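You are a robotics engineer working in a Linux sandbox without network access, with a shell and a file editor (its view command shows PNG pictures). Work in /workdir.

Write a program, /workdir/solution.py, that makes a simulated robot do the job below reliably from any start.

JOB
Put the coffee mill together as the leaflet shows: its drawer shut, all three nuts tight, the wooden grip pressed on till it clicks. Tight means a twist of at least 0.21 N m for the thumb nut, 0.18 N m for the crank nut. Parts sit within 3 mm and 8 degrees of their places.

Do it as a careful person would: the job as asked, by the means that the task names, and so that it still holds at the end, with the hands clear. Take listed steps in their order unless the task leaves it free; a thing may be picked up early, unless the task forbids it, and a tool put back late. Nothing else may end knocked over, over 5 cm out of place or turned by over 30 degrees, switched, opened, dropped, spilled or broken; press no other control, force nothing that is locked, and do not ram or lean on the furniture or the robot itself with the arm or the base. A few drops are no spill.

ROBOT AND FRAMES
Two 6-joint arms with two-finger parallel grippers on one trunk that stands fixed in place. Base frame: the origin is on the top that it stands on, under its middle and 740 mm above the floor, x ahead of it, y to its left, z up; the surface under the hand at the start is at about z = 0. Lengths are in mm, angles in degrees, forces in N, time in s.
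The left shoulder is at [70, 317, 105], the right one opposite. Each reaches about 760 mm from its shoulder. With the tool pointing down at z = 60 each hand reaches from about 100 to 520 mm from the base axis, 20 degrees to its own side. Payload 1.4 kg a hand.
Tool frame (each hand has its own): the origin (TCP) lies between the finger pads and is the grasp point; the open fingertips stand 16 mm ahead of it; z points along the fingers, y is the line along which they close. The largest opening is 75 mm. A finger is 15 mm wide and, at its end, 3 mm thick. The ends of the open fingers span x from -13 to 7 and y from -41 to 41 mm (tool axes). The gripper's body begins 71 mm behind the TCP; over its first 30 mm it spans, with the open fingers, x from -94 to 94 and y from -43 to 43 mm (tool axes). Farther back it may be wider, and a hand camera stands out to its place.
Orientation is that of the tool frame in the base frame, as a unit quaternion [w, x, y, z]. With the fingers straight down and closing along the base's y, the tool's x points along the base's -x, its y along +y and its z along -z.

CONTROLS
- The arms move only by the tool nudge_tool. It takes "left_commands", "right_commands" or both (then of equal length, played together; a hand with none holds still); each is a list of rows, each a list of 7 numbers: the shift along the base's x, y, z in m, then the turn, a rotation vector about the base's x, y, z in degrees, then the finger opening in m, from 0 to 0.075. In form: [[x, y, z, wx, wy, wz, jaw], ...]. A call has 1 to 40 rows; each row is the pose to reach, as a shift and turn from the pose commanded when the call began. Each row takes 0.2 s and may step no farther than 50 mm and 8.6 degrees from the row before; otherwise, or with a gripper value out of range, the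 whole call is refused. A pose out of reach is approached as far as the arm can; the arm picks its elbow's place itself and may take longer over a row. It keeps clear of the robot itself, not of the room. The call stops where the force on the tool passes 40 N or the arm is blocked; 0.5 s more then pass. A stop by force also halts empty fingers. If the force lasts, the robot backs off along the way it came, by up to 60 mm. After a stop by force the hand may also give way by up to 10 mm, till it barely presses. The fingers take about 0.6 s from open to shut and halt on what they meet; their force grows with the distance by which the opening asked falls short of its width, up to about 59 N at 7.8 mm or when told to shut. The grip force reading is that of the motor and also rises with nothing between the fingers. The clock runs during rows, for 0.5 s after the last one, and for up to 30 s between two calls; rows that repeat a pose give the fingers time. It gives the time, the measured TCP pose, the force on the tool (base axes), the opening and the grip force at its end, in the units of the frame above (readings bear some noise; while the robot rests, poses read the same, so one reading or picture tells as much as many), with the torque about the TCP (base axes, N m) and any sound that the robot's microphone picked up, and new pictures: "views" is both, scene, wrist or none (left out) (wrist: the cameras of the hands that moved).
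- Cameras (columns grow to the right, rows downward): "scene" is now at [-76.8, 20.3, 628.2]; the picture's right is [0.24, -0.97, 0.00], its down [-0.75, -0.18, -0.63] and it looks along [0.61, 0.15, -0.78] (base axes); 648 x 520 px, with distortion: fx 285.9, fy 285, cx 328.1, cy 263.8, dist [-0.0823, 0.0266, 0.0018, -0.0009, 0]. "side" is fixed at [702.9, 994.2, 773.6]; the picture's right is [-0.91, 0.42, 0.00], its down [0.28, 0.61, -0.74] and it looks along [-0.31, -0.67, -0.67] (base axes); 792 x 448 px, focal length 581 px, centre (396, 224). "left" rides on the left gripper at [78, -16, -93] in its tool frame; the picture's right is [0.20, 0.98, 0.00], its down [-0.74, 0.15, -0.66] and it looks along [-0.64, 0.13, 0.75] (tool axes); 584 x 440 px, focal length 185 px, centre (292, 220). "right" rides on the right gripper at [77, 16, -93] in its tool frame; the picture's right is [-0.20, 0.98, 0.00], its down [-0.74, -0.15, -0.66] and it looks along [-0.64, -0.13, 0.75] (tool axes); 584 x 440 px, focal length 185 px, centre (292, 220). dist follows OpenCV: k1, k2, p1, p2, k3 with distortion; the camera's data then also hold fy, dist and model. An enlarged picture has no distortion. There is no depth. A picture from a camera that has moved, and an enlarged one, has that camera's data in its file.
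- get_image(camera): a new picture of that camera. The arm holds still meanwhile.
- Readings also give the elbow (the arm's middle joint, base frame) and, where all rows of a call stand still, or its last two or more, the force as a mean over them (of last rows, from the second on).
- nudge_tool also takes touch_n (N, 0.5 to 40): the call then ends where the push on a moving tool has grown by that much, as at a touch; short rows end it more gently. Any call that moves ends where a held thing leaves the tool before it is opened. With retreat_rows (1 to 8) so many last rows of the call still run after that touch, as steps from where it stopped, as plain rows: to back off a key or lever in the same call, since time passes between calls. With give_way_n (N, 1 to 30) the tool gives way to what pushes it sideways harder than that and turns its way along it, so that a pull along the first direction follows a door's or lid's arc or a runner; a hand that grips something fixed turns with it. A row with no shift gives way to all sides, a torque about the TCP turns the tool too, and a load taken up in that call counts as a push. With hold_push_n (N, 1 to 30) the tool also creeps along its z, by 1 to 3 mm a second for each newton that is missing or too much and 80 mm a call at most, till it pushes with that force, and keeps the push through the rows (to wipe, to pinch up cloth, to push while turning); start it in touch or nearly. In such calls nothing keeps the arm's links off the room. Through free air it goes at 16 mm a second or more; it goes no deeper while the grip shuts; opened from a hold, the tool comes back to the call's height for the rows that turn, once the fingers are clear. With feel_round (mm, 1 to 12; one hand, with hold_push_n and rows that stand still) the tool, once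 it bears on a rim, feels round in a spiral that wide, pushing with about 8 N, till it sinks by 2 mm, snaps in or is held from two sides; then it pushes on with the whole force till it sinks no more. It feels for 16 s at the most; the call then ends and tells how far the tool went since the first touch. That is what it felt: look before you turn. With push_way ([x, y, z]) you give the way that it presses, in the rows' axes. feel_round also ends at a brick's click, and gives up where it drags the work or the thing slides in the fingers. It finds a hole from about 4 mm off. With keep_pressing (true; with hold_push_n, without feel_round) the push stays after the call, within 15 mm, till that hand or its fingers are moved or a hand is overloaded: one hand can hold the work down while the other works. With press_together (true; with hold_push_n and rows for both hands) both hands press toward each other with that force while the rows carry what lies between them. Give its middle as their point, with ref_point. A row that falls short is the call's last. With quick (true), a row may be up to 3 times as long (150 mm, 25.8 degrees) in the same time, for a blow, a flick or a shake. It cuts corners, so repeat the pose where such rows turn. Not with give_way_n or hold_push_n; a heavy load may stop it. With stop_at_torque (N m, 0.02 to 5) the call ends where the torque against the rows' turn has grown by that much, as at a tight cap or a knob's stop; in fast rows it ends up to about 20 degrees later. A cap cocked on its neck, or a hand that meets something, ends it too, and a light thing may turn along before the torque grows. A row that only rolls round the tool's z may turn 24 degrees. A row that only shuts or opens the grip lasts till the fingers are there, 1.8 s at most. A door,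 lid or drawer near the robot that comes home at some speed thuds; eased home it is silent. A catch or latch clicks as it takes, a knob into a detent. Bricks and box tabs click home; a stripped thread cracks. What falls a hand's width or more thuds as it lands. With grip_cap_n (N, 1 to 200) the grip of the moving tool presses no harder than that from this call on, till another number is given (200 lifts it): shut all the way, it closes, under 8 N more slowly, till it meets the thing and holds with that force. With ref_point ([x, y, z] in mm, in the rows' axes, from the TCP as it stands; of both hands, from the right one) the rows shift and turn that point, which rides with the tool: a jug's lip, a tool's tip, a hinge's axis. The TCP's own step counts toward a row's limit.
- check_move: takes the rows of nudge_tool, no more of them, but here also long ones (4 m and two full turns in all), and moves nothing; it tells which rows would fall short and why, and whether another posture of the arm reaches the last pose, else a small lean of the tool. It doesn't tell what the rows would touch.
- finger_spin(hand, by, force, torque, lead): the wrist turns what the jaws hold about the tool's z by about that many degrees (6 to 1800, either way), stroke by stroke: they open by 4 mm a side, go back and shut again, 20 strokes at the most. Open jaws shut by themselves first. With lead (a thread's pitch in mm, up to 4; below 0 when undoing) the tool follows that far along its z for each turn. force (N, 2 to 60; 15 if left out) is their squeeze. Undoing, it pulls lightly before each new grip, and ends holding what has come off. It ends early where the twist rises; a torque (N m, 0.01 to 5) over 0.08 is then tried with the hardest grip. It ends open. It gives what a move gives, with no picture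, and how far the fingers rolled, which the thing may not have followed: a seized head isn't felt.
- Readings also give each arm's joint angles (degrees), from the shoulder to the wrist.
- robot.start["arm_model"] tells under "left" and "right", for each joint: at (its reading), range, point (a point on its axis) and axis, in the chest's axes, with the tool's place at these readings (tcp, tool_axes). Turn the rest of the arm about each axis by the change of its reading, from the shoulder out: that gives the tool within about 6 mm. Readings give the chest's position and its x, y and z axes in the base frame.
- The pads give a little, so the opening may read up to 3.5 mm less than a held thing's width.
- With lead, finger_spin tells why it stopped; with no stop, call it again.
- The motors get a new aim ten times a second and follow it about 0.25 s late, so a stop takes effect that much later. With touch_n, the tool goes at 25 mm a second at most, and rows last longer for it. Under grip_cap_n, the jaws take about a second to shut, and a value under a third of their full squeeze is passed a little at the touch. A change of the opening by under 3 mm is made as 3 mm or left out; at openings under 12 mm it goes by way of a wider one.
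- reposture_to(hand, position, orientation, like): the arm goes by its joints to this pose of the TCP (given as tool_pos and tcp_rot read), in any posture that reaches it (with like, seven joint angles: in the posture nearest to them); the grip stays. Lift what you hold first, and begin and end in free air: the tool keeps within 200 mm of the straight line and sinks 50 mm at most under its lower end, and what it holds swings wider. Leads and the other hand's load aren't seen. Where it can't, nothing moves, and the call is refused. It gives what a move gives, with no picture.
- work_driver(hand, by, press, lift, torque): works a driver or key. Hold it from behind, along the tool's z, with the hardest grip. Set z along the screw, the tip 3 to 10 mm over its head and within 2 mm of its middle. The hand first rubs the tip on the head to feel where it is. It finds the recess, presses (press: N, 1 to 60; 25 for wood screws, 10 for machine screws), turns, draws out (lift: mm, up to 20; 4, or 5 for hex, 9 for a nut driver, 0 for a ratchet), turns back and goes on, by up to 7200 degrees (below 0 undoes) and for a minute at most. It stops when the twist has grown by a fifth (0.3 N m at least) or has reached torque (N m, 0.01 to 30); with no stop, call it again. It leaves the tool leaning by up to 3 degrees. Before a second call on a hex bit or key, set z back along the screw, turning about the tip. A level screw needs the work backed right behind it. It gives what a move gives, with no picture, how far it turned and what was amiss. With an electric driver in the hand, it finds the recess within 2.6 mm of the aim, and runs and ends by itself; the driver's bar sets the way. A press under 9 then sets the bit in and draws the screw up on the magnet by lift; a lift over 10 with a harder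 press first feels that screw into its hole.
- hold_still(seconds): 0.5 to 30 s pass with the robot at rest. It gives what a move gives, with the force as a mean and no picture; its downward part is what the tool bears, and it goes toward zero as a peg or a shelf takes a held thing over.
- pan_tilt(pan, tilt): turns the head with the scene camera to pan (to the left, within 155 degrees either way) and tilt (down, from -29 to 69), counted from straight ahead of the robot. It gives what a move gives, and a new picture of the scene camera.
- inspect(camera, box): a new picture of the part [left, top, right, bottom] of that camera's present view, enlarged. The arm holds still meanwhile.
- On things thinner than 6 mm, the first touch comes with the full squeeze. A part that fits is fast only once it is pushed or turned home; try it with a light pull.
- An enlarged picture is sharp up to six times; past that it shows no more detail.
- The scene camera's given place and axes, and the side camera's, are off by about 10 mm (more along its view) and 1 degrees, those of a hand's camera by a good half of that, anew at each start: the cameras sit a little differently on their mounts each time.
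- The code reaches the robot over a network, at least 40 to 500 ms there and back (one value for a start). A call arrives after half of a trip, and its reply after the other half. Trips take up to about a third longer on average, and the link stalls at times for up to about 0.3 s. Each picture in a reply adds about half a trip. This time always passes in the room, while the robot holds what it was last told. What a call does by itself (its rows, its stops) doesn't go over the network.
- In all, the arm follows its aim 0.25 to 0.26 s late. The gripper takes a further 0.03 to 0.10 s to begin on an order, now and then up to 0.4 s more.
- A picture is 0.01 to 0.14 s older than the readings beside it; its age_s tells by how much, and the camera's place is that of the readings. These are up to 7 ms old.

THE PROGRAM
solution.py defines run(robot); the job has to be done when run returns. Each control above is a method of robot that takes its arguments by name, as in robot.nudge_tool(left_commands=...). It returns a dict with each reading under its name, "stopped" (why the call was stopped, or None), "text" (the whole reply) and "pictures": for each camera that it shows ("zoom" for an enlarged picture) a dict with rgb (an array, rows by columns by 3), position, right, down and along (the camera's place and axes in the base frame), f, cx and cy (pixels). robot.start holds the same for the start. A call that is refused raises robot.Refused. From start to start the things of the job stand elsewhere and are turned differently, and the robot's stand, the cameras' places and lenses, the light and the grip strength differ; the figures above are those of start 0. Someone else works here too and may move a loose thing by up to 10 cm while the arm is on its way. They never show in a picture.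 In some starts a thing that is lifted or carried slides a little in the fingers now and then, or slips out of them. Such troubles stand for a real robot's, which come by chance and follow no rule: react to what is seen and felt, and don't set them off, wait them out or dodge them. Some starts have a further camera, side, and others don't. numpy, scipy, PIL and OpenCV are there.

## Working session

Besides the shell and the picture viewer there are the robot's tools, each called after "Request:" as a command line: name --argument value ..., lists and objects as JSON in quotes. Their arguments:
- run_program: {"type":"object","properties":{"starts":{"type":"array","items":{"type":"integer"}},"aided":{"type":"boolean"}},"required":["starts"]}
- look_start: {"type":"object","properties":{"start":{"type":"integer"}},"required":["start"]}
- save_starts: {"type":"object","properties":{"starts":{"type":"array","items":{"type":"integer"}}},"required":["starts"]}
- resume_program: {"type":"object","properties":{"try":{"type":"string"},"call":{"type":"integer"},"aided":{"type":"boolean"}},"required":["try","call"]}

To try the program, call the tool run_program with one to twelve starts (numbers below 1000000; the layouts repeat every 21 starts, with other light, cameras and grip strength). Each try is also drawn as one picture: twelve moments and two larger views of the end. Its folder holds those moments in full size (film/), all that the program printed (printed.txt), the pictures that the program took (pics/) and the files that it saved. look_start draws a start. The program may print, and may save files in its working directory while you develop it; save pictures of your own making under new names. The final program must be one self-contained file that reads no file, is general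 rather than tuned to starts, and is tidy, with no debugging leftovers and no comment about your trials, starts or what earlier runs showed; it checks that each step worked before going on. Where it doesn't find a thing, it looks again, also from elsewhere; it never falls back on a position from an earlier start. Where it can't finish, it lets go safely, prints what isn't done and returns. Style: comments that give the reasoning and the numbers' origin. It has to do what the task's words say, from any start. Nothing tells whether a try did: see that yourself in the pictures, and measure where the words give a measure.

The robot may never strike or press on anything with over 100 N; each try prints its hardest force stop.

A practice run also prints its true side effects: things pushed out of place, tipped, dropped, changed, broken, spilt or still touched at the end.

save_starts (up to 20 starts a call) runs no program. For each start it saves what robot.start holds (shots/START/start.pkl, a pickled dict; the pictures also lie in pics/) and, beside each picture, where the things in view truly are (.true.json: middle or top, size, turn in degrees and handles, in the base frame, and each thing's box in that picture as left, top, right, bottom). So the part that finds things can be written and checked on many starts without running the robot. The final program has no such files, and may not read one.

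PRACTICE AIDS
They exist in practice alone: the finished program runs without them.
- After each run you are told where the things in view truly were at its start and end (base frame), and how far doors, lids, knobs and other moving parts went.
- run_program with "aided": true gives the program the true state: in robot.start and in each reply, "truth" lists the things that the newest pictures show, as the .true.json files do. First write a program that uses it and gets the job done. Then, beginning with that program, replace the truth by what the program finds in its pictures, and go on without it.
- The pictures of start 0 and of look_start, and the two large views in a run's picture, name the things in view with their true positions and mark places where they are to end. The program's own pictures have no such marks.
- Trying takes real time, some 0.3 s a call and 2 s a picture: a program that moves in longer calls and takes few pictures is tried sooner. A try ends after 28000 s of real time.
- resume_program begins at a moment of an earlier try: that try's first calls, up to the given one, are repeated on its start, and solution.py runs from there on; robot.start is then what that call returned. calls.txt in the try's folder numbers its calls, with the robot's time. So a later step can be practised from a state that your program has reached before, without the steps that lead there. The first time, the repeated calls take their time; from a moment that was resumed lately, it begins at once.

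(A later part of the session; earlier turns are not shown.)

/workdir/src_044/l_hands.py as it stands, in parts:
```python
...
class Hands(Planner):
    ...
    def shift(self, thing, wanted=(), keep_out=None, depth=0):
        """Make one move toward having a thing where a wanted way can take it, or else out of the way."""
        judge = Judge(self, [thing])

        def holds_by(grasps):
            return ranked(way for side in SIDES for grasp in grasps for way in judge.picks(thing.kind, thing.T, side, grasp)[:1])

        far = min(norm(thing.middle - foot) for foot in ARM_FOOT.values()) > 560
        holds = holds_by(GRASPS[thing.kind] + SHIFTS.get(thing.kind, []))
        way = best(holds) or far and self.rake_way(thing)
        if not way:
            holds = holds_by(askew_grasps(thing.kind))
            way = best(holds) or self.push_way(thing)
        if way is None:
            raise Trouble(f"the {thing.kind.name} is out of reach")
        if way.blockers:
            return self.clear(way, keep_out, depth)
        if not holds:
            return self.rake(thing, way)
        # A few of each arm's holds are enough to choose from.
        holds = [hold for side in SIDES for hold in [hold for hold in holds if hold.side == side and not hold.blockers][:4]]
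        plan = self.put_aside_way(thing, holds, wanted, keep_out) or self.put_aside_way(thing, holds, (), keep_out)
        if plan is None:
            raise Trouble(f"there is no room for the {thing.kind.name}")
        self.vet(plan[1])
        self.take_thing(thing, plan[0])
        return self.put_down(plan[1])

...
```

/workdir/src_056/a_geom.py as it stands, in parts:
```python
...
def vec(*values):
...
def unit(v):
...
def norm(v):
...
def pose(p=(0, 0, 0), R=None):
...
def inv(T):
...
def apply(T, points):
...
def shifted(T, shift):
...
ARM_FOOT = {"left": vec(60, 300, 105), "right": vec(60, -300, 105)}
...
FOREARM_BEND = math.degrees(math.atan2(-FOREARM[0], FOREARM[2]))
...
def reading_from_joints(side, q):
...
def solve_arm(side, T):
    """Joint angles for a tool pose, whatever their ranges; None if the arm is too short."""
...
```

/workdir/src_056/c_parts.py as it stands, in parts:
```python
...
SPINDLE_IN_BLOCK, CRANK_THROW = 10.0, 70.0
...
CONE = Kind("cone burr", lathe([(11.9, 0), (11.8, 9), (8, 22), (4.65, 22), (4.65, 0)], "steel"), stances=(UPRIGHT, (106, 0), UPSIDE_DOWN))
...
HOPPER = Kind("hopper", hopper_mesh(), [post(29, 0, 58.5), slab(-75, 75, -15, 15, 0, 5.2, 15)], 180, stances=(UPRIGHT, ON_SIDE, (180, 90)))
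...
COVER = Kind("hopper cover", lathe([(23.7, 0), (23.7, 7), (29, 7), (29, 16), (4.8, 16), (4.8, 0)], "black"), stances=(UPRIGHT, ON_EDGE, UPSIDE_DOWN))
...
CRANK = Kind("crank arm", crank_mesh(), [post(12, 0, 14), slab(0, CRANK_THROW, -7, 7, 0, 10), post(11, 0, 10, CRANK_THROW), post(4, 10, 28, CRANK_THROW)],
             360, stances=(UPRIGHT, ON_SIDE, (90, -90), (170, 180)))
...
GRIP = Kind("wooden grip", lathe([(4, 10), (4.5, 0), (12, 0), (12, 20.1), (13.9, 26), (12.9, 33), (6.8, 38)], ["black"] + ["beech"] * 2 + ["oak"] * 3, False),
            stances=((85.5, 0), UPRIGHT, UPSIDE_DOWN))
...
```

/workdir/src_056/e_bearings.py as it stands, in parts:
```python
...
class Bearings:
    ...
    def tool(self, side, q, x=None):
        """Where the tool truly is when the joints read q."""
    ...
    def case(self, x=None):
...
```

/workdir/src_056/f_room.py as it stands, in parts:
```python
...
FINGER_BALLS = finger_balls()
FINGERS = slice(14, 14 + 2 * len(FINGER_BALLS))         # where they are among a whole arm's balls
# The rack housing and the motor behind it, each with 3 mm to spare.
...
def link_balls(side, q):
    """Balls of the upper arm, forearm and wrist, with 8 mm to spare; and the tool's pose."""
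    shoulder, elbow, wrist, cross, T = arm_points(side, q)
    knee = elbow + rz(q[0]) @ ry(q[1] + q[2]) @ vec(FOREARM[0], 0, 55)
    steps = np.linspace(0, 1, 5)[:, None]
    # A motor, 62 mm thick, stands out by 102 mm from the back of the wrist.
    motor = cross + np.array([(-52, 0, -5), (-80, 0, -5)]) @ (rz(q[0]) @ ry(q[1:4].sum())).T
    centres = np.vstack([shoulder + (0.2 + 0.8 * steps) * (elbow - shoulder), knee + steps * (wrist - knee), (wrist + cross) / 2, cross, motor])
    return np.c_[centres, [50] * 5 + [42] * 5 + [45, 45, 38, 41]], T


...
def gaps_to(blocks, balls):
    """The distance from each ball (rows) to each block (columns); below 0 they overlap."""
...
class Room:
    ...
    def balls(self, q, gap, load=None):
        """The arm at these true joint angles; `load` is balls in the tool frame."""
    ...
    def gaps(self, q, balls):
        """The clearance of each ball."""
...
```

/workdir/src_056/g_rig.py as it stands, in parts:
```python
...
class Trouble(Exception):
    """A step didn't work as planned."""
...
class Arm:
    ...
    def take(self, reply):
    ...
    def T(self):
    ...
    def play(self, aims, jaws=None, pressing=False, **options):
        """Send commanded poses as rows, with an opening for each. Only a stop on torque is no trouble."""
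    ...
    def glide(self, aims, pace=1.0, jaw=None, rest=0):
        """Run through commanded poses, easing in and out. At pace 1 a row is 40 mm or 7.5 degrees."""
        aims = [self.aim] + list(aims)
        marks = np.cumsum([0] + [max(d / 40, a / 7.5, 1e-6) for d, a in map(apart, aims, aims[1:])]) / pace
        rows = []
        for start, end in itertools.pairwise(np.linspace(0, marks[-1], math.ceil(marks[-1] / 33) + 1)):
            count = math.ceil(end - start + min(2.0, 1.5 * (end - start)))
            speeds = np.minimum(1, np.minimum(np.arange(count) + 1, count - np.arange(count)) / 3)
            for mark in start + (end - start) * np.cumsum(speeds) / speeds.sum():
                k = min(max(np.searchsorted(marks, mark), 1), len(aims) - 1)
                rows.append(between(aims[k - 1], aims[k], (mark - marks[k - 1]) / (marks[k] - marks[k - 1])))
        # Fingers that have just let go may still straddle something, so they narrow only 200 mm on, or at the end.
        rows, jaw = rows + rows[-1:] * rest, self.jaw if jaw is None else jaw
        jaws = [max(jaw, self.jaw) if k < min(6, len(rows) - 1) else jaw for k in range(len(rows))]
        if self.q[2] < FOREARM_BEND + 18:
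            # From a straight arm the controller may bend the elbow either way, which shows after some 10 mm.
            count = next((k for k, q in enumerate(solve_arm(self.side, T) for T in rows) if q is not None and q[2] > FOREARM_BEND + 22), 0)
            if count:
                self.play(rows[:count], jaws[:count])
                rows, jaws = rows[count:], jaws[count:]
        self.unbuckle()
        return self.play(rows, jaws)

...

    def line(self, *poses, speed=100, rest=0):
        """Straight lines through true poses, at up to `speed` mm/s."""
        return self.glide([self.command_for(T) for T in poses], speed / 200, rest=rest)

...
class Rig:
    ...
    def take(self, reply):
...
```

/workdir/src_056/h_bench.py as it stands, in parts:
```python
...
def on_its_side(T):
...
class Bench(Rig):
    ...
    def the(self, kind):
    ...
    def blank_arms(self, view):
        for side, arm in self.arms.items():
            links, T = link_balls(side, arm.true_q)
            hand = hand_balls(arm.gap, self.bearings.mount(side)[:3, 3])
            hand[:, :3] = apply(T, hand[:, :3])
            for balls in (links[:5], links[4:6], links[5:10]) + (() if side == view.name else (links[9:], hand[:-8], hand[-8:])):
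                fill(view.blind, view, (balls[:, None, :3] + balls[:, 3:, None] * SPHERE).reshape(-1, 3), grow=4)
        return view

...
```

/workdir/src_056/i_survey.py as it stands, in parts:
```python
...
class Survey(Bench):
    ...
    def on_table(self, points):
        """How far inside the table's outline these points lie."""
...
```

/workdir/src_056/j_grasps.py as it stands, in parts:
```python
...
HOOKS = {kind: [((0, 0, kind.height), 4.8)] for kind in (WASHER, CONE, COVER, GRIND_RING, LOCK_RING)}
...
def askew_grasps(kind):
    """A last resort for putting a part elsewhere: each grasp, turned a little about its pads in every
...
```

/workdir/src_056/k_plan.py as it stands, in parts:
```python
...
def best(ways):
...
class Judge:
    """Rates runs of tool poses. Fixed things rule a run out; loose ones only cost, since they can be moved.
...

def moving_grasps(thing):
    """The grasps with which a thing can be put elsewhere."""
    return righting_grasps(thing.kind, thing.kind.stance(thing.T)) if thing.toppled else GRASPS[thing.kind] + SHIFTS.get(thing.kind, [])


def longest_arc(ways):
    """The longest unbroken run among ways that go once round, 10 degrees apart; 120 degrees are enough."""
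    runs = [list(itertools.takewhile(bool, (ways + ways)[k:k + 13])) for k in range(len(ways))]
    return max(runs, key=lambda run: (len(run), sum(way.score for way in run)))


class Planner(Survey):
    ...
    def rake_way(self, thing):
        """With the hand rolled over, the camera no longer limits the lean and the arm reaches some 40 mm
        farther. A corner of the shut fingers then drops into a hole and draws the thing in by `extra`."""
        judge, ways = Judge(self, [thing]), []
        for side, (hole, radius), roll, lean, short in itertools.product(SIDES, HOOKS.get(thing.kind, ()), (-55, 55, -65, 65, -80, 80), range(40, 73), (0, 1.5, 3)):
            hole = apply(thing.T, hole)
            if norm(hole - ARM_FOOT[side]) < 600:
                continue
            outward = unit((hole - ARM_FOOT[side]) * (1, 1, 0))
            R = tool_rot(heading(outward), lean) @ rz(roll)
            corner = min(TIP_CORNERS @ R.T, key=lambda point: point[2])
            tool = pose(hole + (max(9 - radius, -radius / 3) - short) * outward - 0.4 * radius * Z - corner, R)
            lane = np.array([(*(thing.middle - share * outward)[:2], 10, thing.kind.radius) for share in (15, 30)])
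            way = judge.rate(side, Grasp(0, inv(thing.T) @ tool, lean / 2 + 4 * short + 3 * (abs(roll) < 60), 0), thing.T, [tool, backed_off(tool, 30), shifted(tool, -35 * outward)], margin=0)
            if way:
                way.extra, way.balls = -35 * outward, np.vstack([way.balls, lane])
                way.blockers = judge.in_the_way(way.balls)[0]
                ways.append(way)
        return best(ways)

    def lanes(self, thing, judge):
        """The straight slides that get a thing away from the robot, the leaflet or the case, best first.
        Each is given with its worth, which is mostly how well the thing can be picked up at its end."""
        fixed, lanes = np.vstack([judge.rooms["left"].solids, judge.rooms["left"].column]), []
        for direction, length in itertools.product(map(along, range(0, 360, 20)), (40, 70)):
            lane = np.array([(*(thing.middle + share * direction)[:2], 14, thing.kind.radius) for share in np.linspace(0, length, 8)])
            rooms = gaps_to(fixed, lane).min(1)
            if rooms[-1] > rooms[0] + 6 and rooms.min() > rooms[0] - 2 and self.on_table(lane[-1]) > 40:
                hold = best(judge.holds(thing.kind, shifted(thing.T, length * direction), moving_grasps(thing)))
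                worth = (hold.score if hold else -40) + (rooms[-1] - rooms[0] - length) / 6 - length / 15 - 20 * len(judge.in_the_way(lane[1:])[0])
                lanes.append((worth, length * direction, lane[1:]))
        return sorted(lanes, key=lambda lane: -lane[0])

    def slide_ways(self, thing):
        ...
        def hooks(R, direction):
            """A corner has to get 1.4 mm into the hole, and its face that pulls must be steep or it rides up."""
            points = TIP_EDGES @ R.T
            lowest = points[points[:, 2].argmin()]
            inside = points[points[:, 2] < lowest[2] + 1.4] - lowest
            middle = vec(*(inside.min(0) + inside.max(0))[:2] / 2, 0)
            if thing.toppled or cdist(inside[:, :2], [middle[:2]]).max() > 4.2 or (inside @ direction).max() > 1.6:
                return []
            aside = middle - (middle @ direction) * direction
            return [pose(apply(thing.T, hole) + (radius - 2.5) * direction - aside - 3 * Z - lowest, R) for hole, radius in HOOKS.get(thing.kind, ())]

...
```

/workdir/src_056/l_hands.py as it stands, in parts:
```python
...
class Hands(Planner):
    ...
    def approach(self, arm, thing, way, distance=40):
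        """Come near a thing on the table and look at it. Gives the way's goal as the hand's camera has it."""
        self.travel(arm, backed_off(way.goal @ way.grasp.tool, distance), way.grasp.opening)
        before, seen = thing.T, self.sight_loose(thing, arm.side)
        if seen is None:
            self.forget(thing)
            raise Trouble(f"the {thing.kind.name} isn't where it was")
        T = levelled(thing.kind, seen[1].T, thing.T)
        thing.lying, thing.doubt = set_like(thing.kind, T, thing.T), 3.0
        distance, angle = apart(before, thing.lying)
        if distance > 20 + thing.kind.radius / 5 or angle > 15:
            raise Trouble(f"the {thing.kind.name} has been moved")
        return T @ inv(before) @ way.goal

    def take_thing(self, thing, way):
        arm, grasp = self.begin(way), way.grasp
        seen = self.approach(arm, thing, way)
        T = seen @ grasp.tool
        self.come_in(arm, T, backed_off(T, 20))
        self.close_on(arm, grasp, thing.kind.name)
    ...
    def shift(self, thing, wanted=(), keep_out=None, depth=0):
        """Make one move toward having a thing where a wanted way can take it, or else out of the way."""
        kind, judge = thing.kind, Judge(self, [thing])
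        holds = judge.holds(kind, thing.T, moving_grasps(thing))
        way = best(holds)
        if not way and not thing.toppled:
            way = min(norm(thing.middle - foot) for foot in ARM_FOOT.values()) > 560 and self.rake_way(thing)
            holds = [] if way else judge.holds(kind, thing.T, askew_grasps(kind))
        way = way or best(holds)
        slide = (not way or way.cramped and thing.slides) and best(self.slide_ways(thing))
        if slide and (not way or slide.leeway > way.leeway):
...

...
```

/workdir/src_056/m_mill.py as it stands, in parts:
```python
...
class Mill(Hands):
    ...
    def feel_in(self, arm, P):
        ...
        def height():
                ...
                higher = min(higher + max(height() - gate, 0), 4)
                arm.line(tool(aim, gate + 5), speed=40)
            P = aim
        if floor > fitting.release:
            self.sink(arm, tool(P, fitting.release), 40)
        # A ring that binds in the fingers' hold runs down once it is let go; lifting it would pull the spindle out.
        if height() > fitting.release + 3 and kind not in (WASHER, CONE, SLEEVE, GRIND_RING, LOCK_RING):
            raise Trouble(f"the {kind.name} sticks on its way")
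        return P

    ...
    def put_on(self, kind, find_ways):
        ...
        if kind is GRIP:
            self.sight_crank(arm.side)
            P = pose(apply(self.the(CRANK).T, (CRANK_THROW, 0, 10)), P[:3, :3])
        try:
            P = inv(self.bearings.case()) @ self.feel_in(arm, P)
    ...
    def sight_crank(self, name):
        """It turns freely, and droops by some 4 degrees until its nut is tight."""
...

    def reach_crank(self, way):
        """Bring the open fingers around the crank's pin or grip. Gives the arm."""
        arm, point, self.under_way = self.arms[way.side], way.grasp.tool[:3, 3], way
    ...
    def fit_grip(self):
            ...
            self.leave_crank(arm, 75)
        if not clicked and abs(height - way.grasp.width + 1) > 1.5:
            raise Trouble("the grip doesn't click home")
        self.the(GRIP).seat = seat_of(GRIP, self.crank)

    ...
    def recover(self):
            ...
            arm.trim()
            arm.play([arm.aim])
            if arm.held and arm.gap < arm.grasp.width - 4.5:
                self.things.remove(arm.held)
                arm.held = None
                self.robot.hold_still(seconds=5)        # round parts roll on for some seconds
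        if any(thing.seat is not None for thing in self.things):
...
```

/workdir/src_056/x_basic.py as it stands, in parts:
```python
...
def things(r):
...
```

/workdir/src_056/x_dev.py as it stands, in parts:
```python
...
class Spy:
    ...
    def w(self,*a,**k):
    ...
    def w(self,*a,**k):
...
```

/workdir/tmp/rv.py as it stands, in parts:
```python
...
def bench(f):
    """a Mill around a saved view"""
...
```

```bash
cd /workdir && cat tmp/sim.py; cat tmp/ed.py
```

```text
"""Kinematic dry run of the whole job with perfect sight."""
from tmp.fake import *
import traceback
LEAF=pickle.load(open('/workdir/tmp/leaf.pkl','rb'))
def true_pose(t):
    k,off=NAMES[t['name']]
    if k is GRIP: return flat(*t['centre'][:2],t['yaw'])@pose(-apply(GRIP.stances[0],GRIP.middle)*(1,1,0))@GRIP.stances[0]
    return flat(*t['centre'][:2],t['yaw'],t['foot_top_z'][0])@pose((*off,0))
OUT=[]
def say(*a): OUT.append(' '.join(map(str,a))); V and print(*a,flush=True)
class Fake(Mill):
    def __init__(s,k,jig=0):
        T,table,start,mounts=LEAF[k]; s.robot=None; s.arms={x:Arm(x,s) for x in SIDES}; s.take(start); s.bearings=Bearings(mounts); s.things=[]; s.table=table; s.clock=0; s.width={}; s.refuted=[]; s.spindle_drawn=False; s.shunned=[]; s.under_way=None
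        rng=np.random.default_rng(jig); G=flat(*rng.normal(0,6,2),rng.normal(0,1)) if jig else np.eye(4)
        for t in L[str(k)]:
            th=Thing(NAMES[t['name']][0],G@true_pose(t),s); s.things.append(th)
            if th.kind is CASE: s.bearings.forget_case(th.lying,1,1)
            if th.kind is SPINDLE: s.things.append(Thing(BLOCK,flat(*th.lying[:2,3],yaw_of(th.lying)),s))
        s.things.append(Thing(LEAFLET,T,s))
    def survey(s):
        for arm in s.arms.values():
            arm.line(shifted(arm.T,20*Z)); arm.follow([arm.true_q,solve_arm(arm.side,parked(arm.side,arm.q[0]))],rest=1)
        s.park()
    def check_things(s): s.clock+=1.5
    def find_case(s,name): s.clock+=1; return True
    def sight_loose(s,t,name): s.clock+=1; return (None,Fit(t.T))
    def lay(s,*a): pass
    def sight_tilt(s,*a): pass
    def sight_seated(s,t,*a): s.clock+=1; return Fit(t.T)
    def sight_held(s,arm,*a,**k): s.clock+=1; return Fit(arm.held.T)
    def close_on(s,arm,grasp,*a,**k): s.width[arm.side]=grasp.width; return Mill.close_on(s,arm,grasp,*a,**k)
    def sight_spindle(s,n): return None
    def reach_crank(s,way): s.width[way.side]=way.grasp.width; say('      crank hold',D(way),'crank %.0f'%s.crank, 'CRANKED'*(abs(s.crank)>20)); return Mill.reach_crank(s,way)
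    def rake(s,t,way): s.width[way.side]=0; say('      RAKE',t.kind.name,D(way),t.middle[:2],way.extra); Mill.rake(s,t,way)
    def stroked(s,nut,*a): s.turns=nut.turned/360
    def screw(s,nut,way,helper=None): say('      screw',D(way)); s.turns=0; s.span=way.extra; Mill.screw(s,nut,way,helper)
    def take_thing(s,t,way): say('      take',t.kind.name,D(way),t.middle[:2]); Mill.take_thing(s,t,way)
    def put_down(s,way): say('      PUT DOWN',s.arms[way.side].held.kind.name,way.goal[:2,3]); Mill.put_down(s,way)
    def slide_case(s,way): say('      SLIDE',D(way),s.bearings.case()[:2,3],round(yaw_of(s.bearings.case())),'->',way.goal[:2,3],round(yaw_of(way.goal))); Mill.slide_case(s,way)
    def swing_crank(s,g,b): say('      SWING %.0f'%s.crank,g); Mill.swing_crank(s,g,b)
    def troubled(s,t): say('   TROUBLE',t,[f.name for f in traceback.extract_tb(t.__traceback__)][1:])
def D(x): return '(%s lean %.0f sc %.0f %s)'%(x.side,math.degrees(math.acos(np.clip(-x.grasp.tool[2,2],-1,1))),x.score,x.extra if np.isscalar(x.extra) else '')
def play(self,aims,jaws=None,pressing=False,**o):
    b=self.rig; jaws=np.broadcast_to(self.jaw if jaws is None else jaws,len(aims)); b.clock+=0.2*len(aims)+0.8; prev=self.aim; f=3 if o.get('quick') else 1
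    who=[x.name for x in traceback.extract_stack()][-5:-1]
    for A in aims:
        d,a=apart(prev,A); prev=A
        if d>50*f or a>8.6*f: say('   STEP TOO LONG',round(d),round(a,1),who)
        if slack(self.side,A)<-4 : say('   REACH',round(slack(self.side,A)),who); break
    self.aim=self.read=aims[-1]; self.q=solve_arm(self.side,self.aim); self.jaw=float(jaws[-1])
    if self.jaw>self.gap or self.jaw>b.width.get(self.side,0): self.gap=self.jaw
    else: self.gap=max(b.width.get(self.side,0)-1,0)
    self.buckled=False
    other=self.other; g=least_gap(b.arm_balls(self.side,self.true_q,self.gap),b.arm_balls(other.side,other.true_q,other.gap))
    if g<0: say('   ARMS TOUCH',round(g),who)
    return dict(text='click',stopped='torque' if 'stop_at_torque' in o and b.turns>6 else None)
Arm.play=play
def may_reach(self,T,jaw):
    room=self.rig.room(self); q=solve_arm(self.side,T); return room.leeway(q,room.balls(q,jaw))>float(os.environ.get('GAP',3))
Arm.may_reach=may_reach
g['print']=lambda *a:None
def go(k,jig=0):
    OUT.clear(); b=Fake(k,jig); t0=time.process_time(); ok=True
    for step in b.steps():
        say('  ',step[0],'%.0fs cpu %.0f'%(b.clock,time.process_time()-t0))
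        try: b.insist(*step[1:])
        except Trouble as e: say('FAILED',step[0],e); ok=False; break
        except Exception: say('CRASH',traceback.format_exc()); ok=False; break
    if ok: b.stand_clear()
    txt='\n'.join(OUT); open(f'/workdir/tmp/sim{k}.txt','w').write(txt+'\n')
    print(k,'OK' if ok else OUT[-1][-600:],'sim %.0f cpu %.0f'%(b.clock,time.process_time()-t0),{w:txt.count(w) for w in ('PUT DOWN','RAKE','SLIDE','SWING','CRANKED','would meet','TROUBLE','TOO LONG','REACH','TOUCH') if w in txt},flush=True)
    return b
V=False
if __name__=='__main__':
    V=len(sys.argv)==2
    for k in sys.argv[1:]: go(*map(int,k.split(':')))
def sub(p,a,b,n=1):
    p='/workdir/src/'+p+'.py'; s=open(p).read(); assert a in s,(p,a); open(p,'w').write(s.replace(a,b,n))
def cut(p,a,b,new=''):
    """replace from the start of a up to (not including) b"""
    p='/workdir/src/'+p+'.py'; s=open(p).read(); i=s.index(a); j=s.index(b,i) if b else len(s); open(p,'w').write(s[:i]+new+s[j:])
```

```bash
cd /workdir && cat > tmp/e57.py <<'EOF'
from tmp.ed import *
# grip
sub('m_mill','''                arm.line(tool(aim, gate + 5), speed=40)
            P = aim
''','''                arm.line(tool(aim, gate + 5), speed=40)
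                if kind is GRIP:
                    # Each dab drags the freely turning crank along by a millimetre or so.
                    P = shifted(P, (self.sight_pin(arm.side) - P[:3, 3]) * (1, 1, 0))
            P = aim
''')
sub('m_mill','''        if height() > fitting.release + 3 and kind not in''','''        # The grip only has to stay on its pin, since it is pressed home later.
        if height() > fitting.release + (5 if kind is GRIP else 3) and kind not in''')
sub('m_mill','''            self.sight_crank(arm.side)
            P = pose(apply(self.the(CRANK).T, (CRANK_THROW, 0, 10)), P[:3, :3])
''','''            P = pose(self.sight_pin(arm.side), P[:3, :3])
''')
sub('m_mill','''    def reach_crank(self, way):
''','''    def sight_pin(self, name):
        """The foot of the crank's pin."""
        self.sight_crank(name)
        return apply(self.the(CRANK).T, (CRANK_THROW, 0, 10))

    def reach_crank(self, way):
''')
sub('m_mill','''        if not clicked and abs(height - way.grasp.width + 1) > 1.5:
            raise Trouble("the grip doesn't click home")
''','''        if abs(height - CRANK.height + 1) < 3:
            self.things.remove(self.the(GRIP))
            raise Trouble("the crank's pin is bare")
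        if not clicked and abs(height - way.grasp.width + 1) > 1.5:
            raise Trouble("the grip doesn't click home")
''')
# forearm
sub('f_room','FINGERS = slice(14, 14 + 2 * len(FINGER_BALLS)) ','FINGERS = slice(17, 17 + 2 * len(FINGER_BALLS)) ')
sub('f_room','''    centres = np.vstack([shoulder + (0.2 + 0.8 * steps) * (elbow - shoulder), knee + steps * (wrist - knee), (wrist + cross) / 2, cross, motor])
    return np.c_[centres, [50] * 5 + [42] * 5 + [45, 45, 38, 41]], T
''','''    # A bracket fills the corner between the elbow and the forearm.
    bracket = elbow + vec(0.2, 0.34, 0.48)[:, None] * (wrist - elbow)
    centres = np.vstack([shoulder + (0.2 + 0.8 * steps) * (elbow - shoulder), knee + steps * (wrist - knee), (wrist + cross) / 2, cross, motor, bracket])
    return np.c_[centres, [50] * 5 + [42] * 5 + [45, 45, 38, 41] + [38, 38, 36]], T
''')
sub('h_bench','''(links[:5], links[4:6], links[5:10]) + (() if side == view.name else (links[9:], hand''','''(links[:5], links[[4, 5, 14, 15, 16]], links[5:10]) + (() if side == view.name else (links[9:14], hand''')
sub('l_hands','''            raise Trouble(f"the {thing.kind.name} has been moved")
        return T @ inv(before) @ way.goal
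''','''            raise Trouble(f"the {thing.kind.name} has been moved")
        # Near full stretch, the elbow sinks by several times what the goal has moved outward.
        goal, room = T @ inv(before) @ way.goal, self.room(arm, [thing])
        q = solve_arm(arm.side, goal @ way.grasp.tool)
        if q is None or room.gaps(q, room.balls(q, way.grasp.opening))[1:FINGERS.start].min() < -2:
            raise Trouble(f"the arm can't get at the {thing.kind.name} that way")
        return goal
''')
cut('g_rig','''        if self.q[2] < FOREARM_BEND + 18:
''','''    def line(self''','''        if self.buckled or self.q[2] < FOREARM_BEND + 18:
            # From a straight arm the controller may bend the elbow either way, which shows after some 10 mm.
            count = next((k for k, q in enumerate(solve_arm(self.side, T) for T in rows) if q is not None and q[2] > FOREARM_BEND + 22), None)
            if count and not self.buckled:
                self.play(rows[:count], jaws[:count])
            if count is not None:
                rows, jaws = rows[count:], jaws[count:]
                self.unbuckle(rows[0])
        return self.play(rows, jaws)

    def unbuckle(self, aim):
        """Bend the elbow back by the joints, on the way to a pose that the wrong bend can't reach."""
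        if self.buckled:
            *xyz, w = Rotation.from_matrix(aim[:3, :3]).as_quat()
            try:
                self.rig.take(self.rig.robot.reposture_to(hand=self.side, position=aim[:3, 3].tolist(), orientation=[float(v) for v in (w, *xyz)],
                                                          like=reading_from_joints(self.side, solve_arm(self.side, aim))))
                self.aim = aim
            except self.rig.robot.Refused as refusal:
                raise Trouble(f"the elbow can't be bent back: {refusal}") from refusal

''')
sub('m_mill','''            arm.play([arm.aim])
            if arm.held and''','''            arm.play([arm.aim])
            if arm.buckled:
                inward = unit((ARM_FOOT[arm.side] - arm.T[:3, 3]) * (1, 1, 0))
                arm.line(shifted(arm.aimed, 30 * inward + 40 * Z), rest=1)
            if arm.held and''')
# toppled things
sub('k_plan','''def longest_arc(ways):''','''def hooks_on(thing):
    """The holes by which a thing can be drawn along as it lies: their middles in the base frame, and their radii."""
    if not thing.toppled:
        return [(apply(thing.T, hole), radius) for hole, radius in HOOKS.get(thing.kind, ())]
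    if thing.kind is HOPPER and on_its_side(thing.T):
        return [(apply(thing.T, (0, 0, 10)) + 28.9 * Z, 4.8)]       # the groove behind its foot
    return [(thing.T[:3, 3], 4.8)] if thing.kind in (COVER, CONE) and not on_its_side(thing.T) else []


def longest_arc(ways):''')
sub('k_plan','''HOOKS.get(thing.kind, ()), (-55, 55, -65, 65, -80, 80), range(40, 73), (0, 1.5, 3)):
            hole = apply(thing.T, hole)
''','''hooks_on(thing), (-55, 55, -65, 65, -80, 80), range(40, 73), (0, 1.5, 3)):
''')
sub('k_plan','''            return [pose(apply(thing.T, hole) + (radius - 2.5) * direction - aside - 3 * Z - lowest, R) for hole, radius in HOOKS.get(thing.kind, ())]''',
'''            return [pose(hole + (radius - 2.5) * direction - aside - 3 * Z - lowest, R) for hole, radius in hooks_on(thing)]''')
sub('k_plan','''            if thing.toppled or cdist(inside''','''            if cdist(inside''')
sub('k_plan','''            rooms = gaps_to(fixed, lane).min(1)
            if rooms[-1] > rooms[0] + 6 and rooms.min() > rooms[0] - 2 and self.on_table(lane[-1]) > 40:
''','''            rooms, far = gaps_to(fixed, lane).min(1), [reach_to(point[:3]) for point in lane[[0, -1]]]
            if rooms[-1] > rooms[0] + 6 and rooms.min() > rooms[0] - 2 and self.on_table(lane[-1]) > 40 and far[1] < max(far[0], 600):
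''')
sub('k_plan','''def moving_grasps(thing):''','''def reach_to(point):
    """How far a point lies from the nearer shoulder."""
    return min(norm(point - foot) for foot in ARM_FOOT.values())


def moving_grasps(thing):''')
sub('l_hands','''        if not way and not thing.toppled:
            way = min(norm(thing.middle - foot) for foot in ARM_FOOT.values()) > 560 and self.rake_way(thing)
            holds = [] if way else judge.holds(kind, thing.T, askew_grasps(kind))
''','''        if not way:
            way = reach_to(thing.middle) > 560 and self.rake_way(thing)
            holds = [] if way or thing.toppled else judge.holds(kind, thing.T, askew_grasps(kind))
''')
EOF
PYTHONPATH=. python3 tmp/e57.py && ./mk && grep -n "def reading_from_joints" -A8 src/a_geom.py; grep -n "def hopper_mesh" -A12 src/c_parts.py; cat > tmp/t216b.py <<'EOF'
from tmp.rv import *
b,v=bench('runs/056_start216/v131.pkl')
b.table=np.array([(-200,-900),(900,-900),(900,900),(-200,900)],float); b.surroundings=lambda:[]
for t in b.things:
    if t.T[2,3]>60 : t.seat=inv(b.bearings.case())@t.T
h=b.the(HOPPER); print(h.T,h.middle,h.toppled,hooks_on(h),CRANK.height)
for k in range(6):
    t0=time.time(); hold=best(Judge(b,[h]).holds(HOPPER,h.T,moving_grasps(h))); w=b.rake_way(h)
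    print(h.middle,'hold',hold and hold.score,'rake',w and (w.side,w.score,w.extra,w.tool[:3,3],w.tool[:3,2],w.blockers),time.time()-t0)
    if hold or not w: break
    h.lying=shifted(h.lying,w.extra/2)
EOF
timeout 100 ./py tmp/t216b.py
```

```text
146:def reading_from_joints(side, q):
147-    sign = -1 if side == "left" else 1
148-    return [float(angle) for angle in (sign * q[0], q[1], 0, q[2], q[3], 90 + sign * q[4], sign * q[5])]
149-
150-
151-def arm_points(side, q):
152-    """Shoulder, elbow, wrist, the wrist's crossing point, and the tool's pose."""
153-    R = rz(q[0])
154-    shoulder = ARM_FOOT[side] + R[:, 0] * SHOULDER_OUT
53:def hopper_mesh():
54-    cup = lathe([(28.9, 0), (28.9, 5.2), (25.1, 5.2), (28.1, 22), (29, 58.3), (25.5, 58.3), (23.5, 20), (20, 0)], "red")
55-    lug = prism(stadium(20, STUD_OUT, 14.9), 0, 5.2, "red") + lathe([(4.9, 5.2), (4.9, 5.21)], "red", False).at(flat(STUD_OUT, 0))
56-    return join([cup, lug, lug.at(flat(0, 0, 180))])
57-
58-
59-def crank_mesh():
60-    hub = circle(11.9, 32)
61-    hole = polygon(7.2, 4, 32, 45)[np.arange(32) - 4]
62-    pin = lathe([(10.9, 0), (10.9, 10), (4, 10), (4, 28)], ["iron", "iron", "steel"], False)
63-    return join([loft([level(hub, 0), level(hub, 13.6), level(hole, 13.6), level(hole, 0)], "iron", True),
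64-                 cuboid(9.6, CRANK_THROW - 8.4, -7, 7, 0, 10, "iron"), pin.at(flat(CRANK_THROW, 0))])
65-
[[   0.26   -0.      0.97  679.64]
 [   0.97    0.     -0.26 -125.32]
 [  -0.      1.      0.     29.07]
 [   0.      0.      0.      1.  ]] [ 707.8  -132.85   29.07] True [(array([ 689.3 , -127.91,   57.97]), 4.8)] 28.0
[ 707.8  -132.85   29.07] hold None rake ('right', np.float64(-4.6214088504579465), array([-33.76,  -9.23,   0.  ]), array([ 684.46, -124.24,   69.69]), array([ 0.67,  0.18, -0.72]), []) 1.3323535919189453
[ 690.92 -137.47   29.07] hold None rake ('right', np.float64(-2.884377864661534), array([-33.76,  -9.23,   0.  ]), array([ 668.28, -128.66,   70.09]), array([ 0.63,  0.17, -0.75]), []) 1.3812675476074219
[ 674.04 -142.09   29.07] hold -9.791156292565228 rake ('right', np.float64(-1.9322303519863944), array([-33.76,  -9.23,   0.  ]), array([ 652.76, -134.1 ,   70.93]), array([ 0.62,  0.17, -0.77]), []) 1.5961353778839111
```

```bash
cd /workdir && timeout 480 ./simall 0 1 2 3 4 5 6 7 8 9 10 11 12 13 14 15 16 17 18 19
```

```text
0 OK sim 1139 cpu 30 {'PUT DOWN': 1, 'SLIDE': 1}
1 OK sim 1212 cpu 60 {'PUT DOWN': 2, 'RAKE': 1, 'SLIDE': 2}
2 OK sim 1213 cpu 43 {'PUT DOWN': 3, 'RAKE': 4, 'SLIDE': 1}
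3 OK sim 1130 cpu 40 {'PUT DOWN': 4}
4 OK sim 1129 cpu 39 {'PUT DOWN': 1, 'RAKE': 2, 'SLIDE': 1}
5 OK sim 1160 cpu 38 {'PUT DOWN': 4, 'SLIDE': 1, 'would meet': 1, 'TROUBLE': 1}
6 OK sim 1189 cpu 35 {'PUT DOWN': 3, 'RAKE': 2, 'SLIDE': 1}
7 OK sim 1170 cpu 39 {'PUT DOWN': 3, 'SLIDE': 1}
8 OK sim 1137 cpu 43 {'PUT DOWN': 2, 'SLIDE': 1}
9 OK sim 1123 cpu 39 {'PUT DOWN': 4}
10 OK sim 1182 cpu 58 {'PUT DOWN': 3, 'RAKE': 1}
11 OK sim 1126 cpu 31 {'PUT DOWN': 1, 'SLIDE': 1}
12 OK sim 1146 cpu 30 {'PUT DOWN': 1, 'SLIDE': 1}
13 OK sim 1114 cpu 32 {'PUT DOWN': 2, 'would meet': 1, 'TROUBLE': 1}
14 OK sim 1218 cpu 42 {'PUT DOWN': 4, 'RAKE': 3, 'SLIDE': 1}
15 OK sim 1181 cpu 51 {'PUT DOWN': 3, 'RAKE': 1, 'SLIDE': 1, 'would meet': 2, 'TROUBLE': 2}
16 OK sim 1117 cpu 35 {'PUT DOWN': 2, 'SLIDE': 1}
17 OK sim 1101 cpu 32 {'PUT DOWN': 1}
18 OK sim 1126 cpu 38 {'PUT DOWN': 2, 'SLIDE': 1}
19 OK sim 1204 cpu 44 {'PUT DOWN': 3, 'RAKE': 2, 'SLIDE': 1}
```

```bash
cd /workdir && ./mk && rm -rf src_057 && cp -r src src_057
```

```text
(no output)
```

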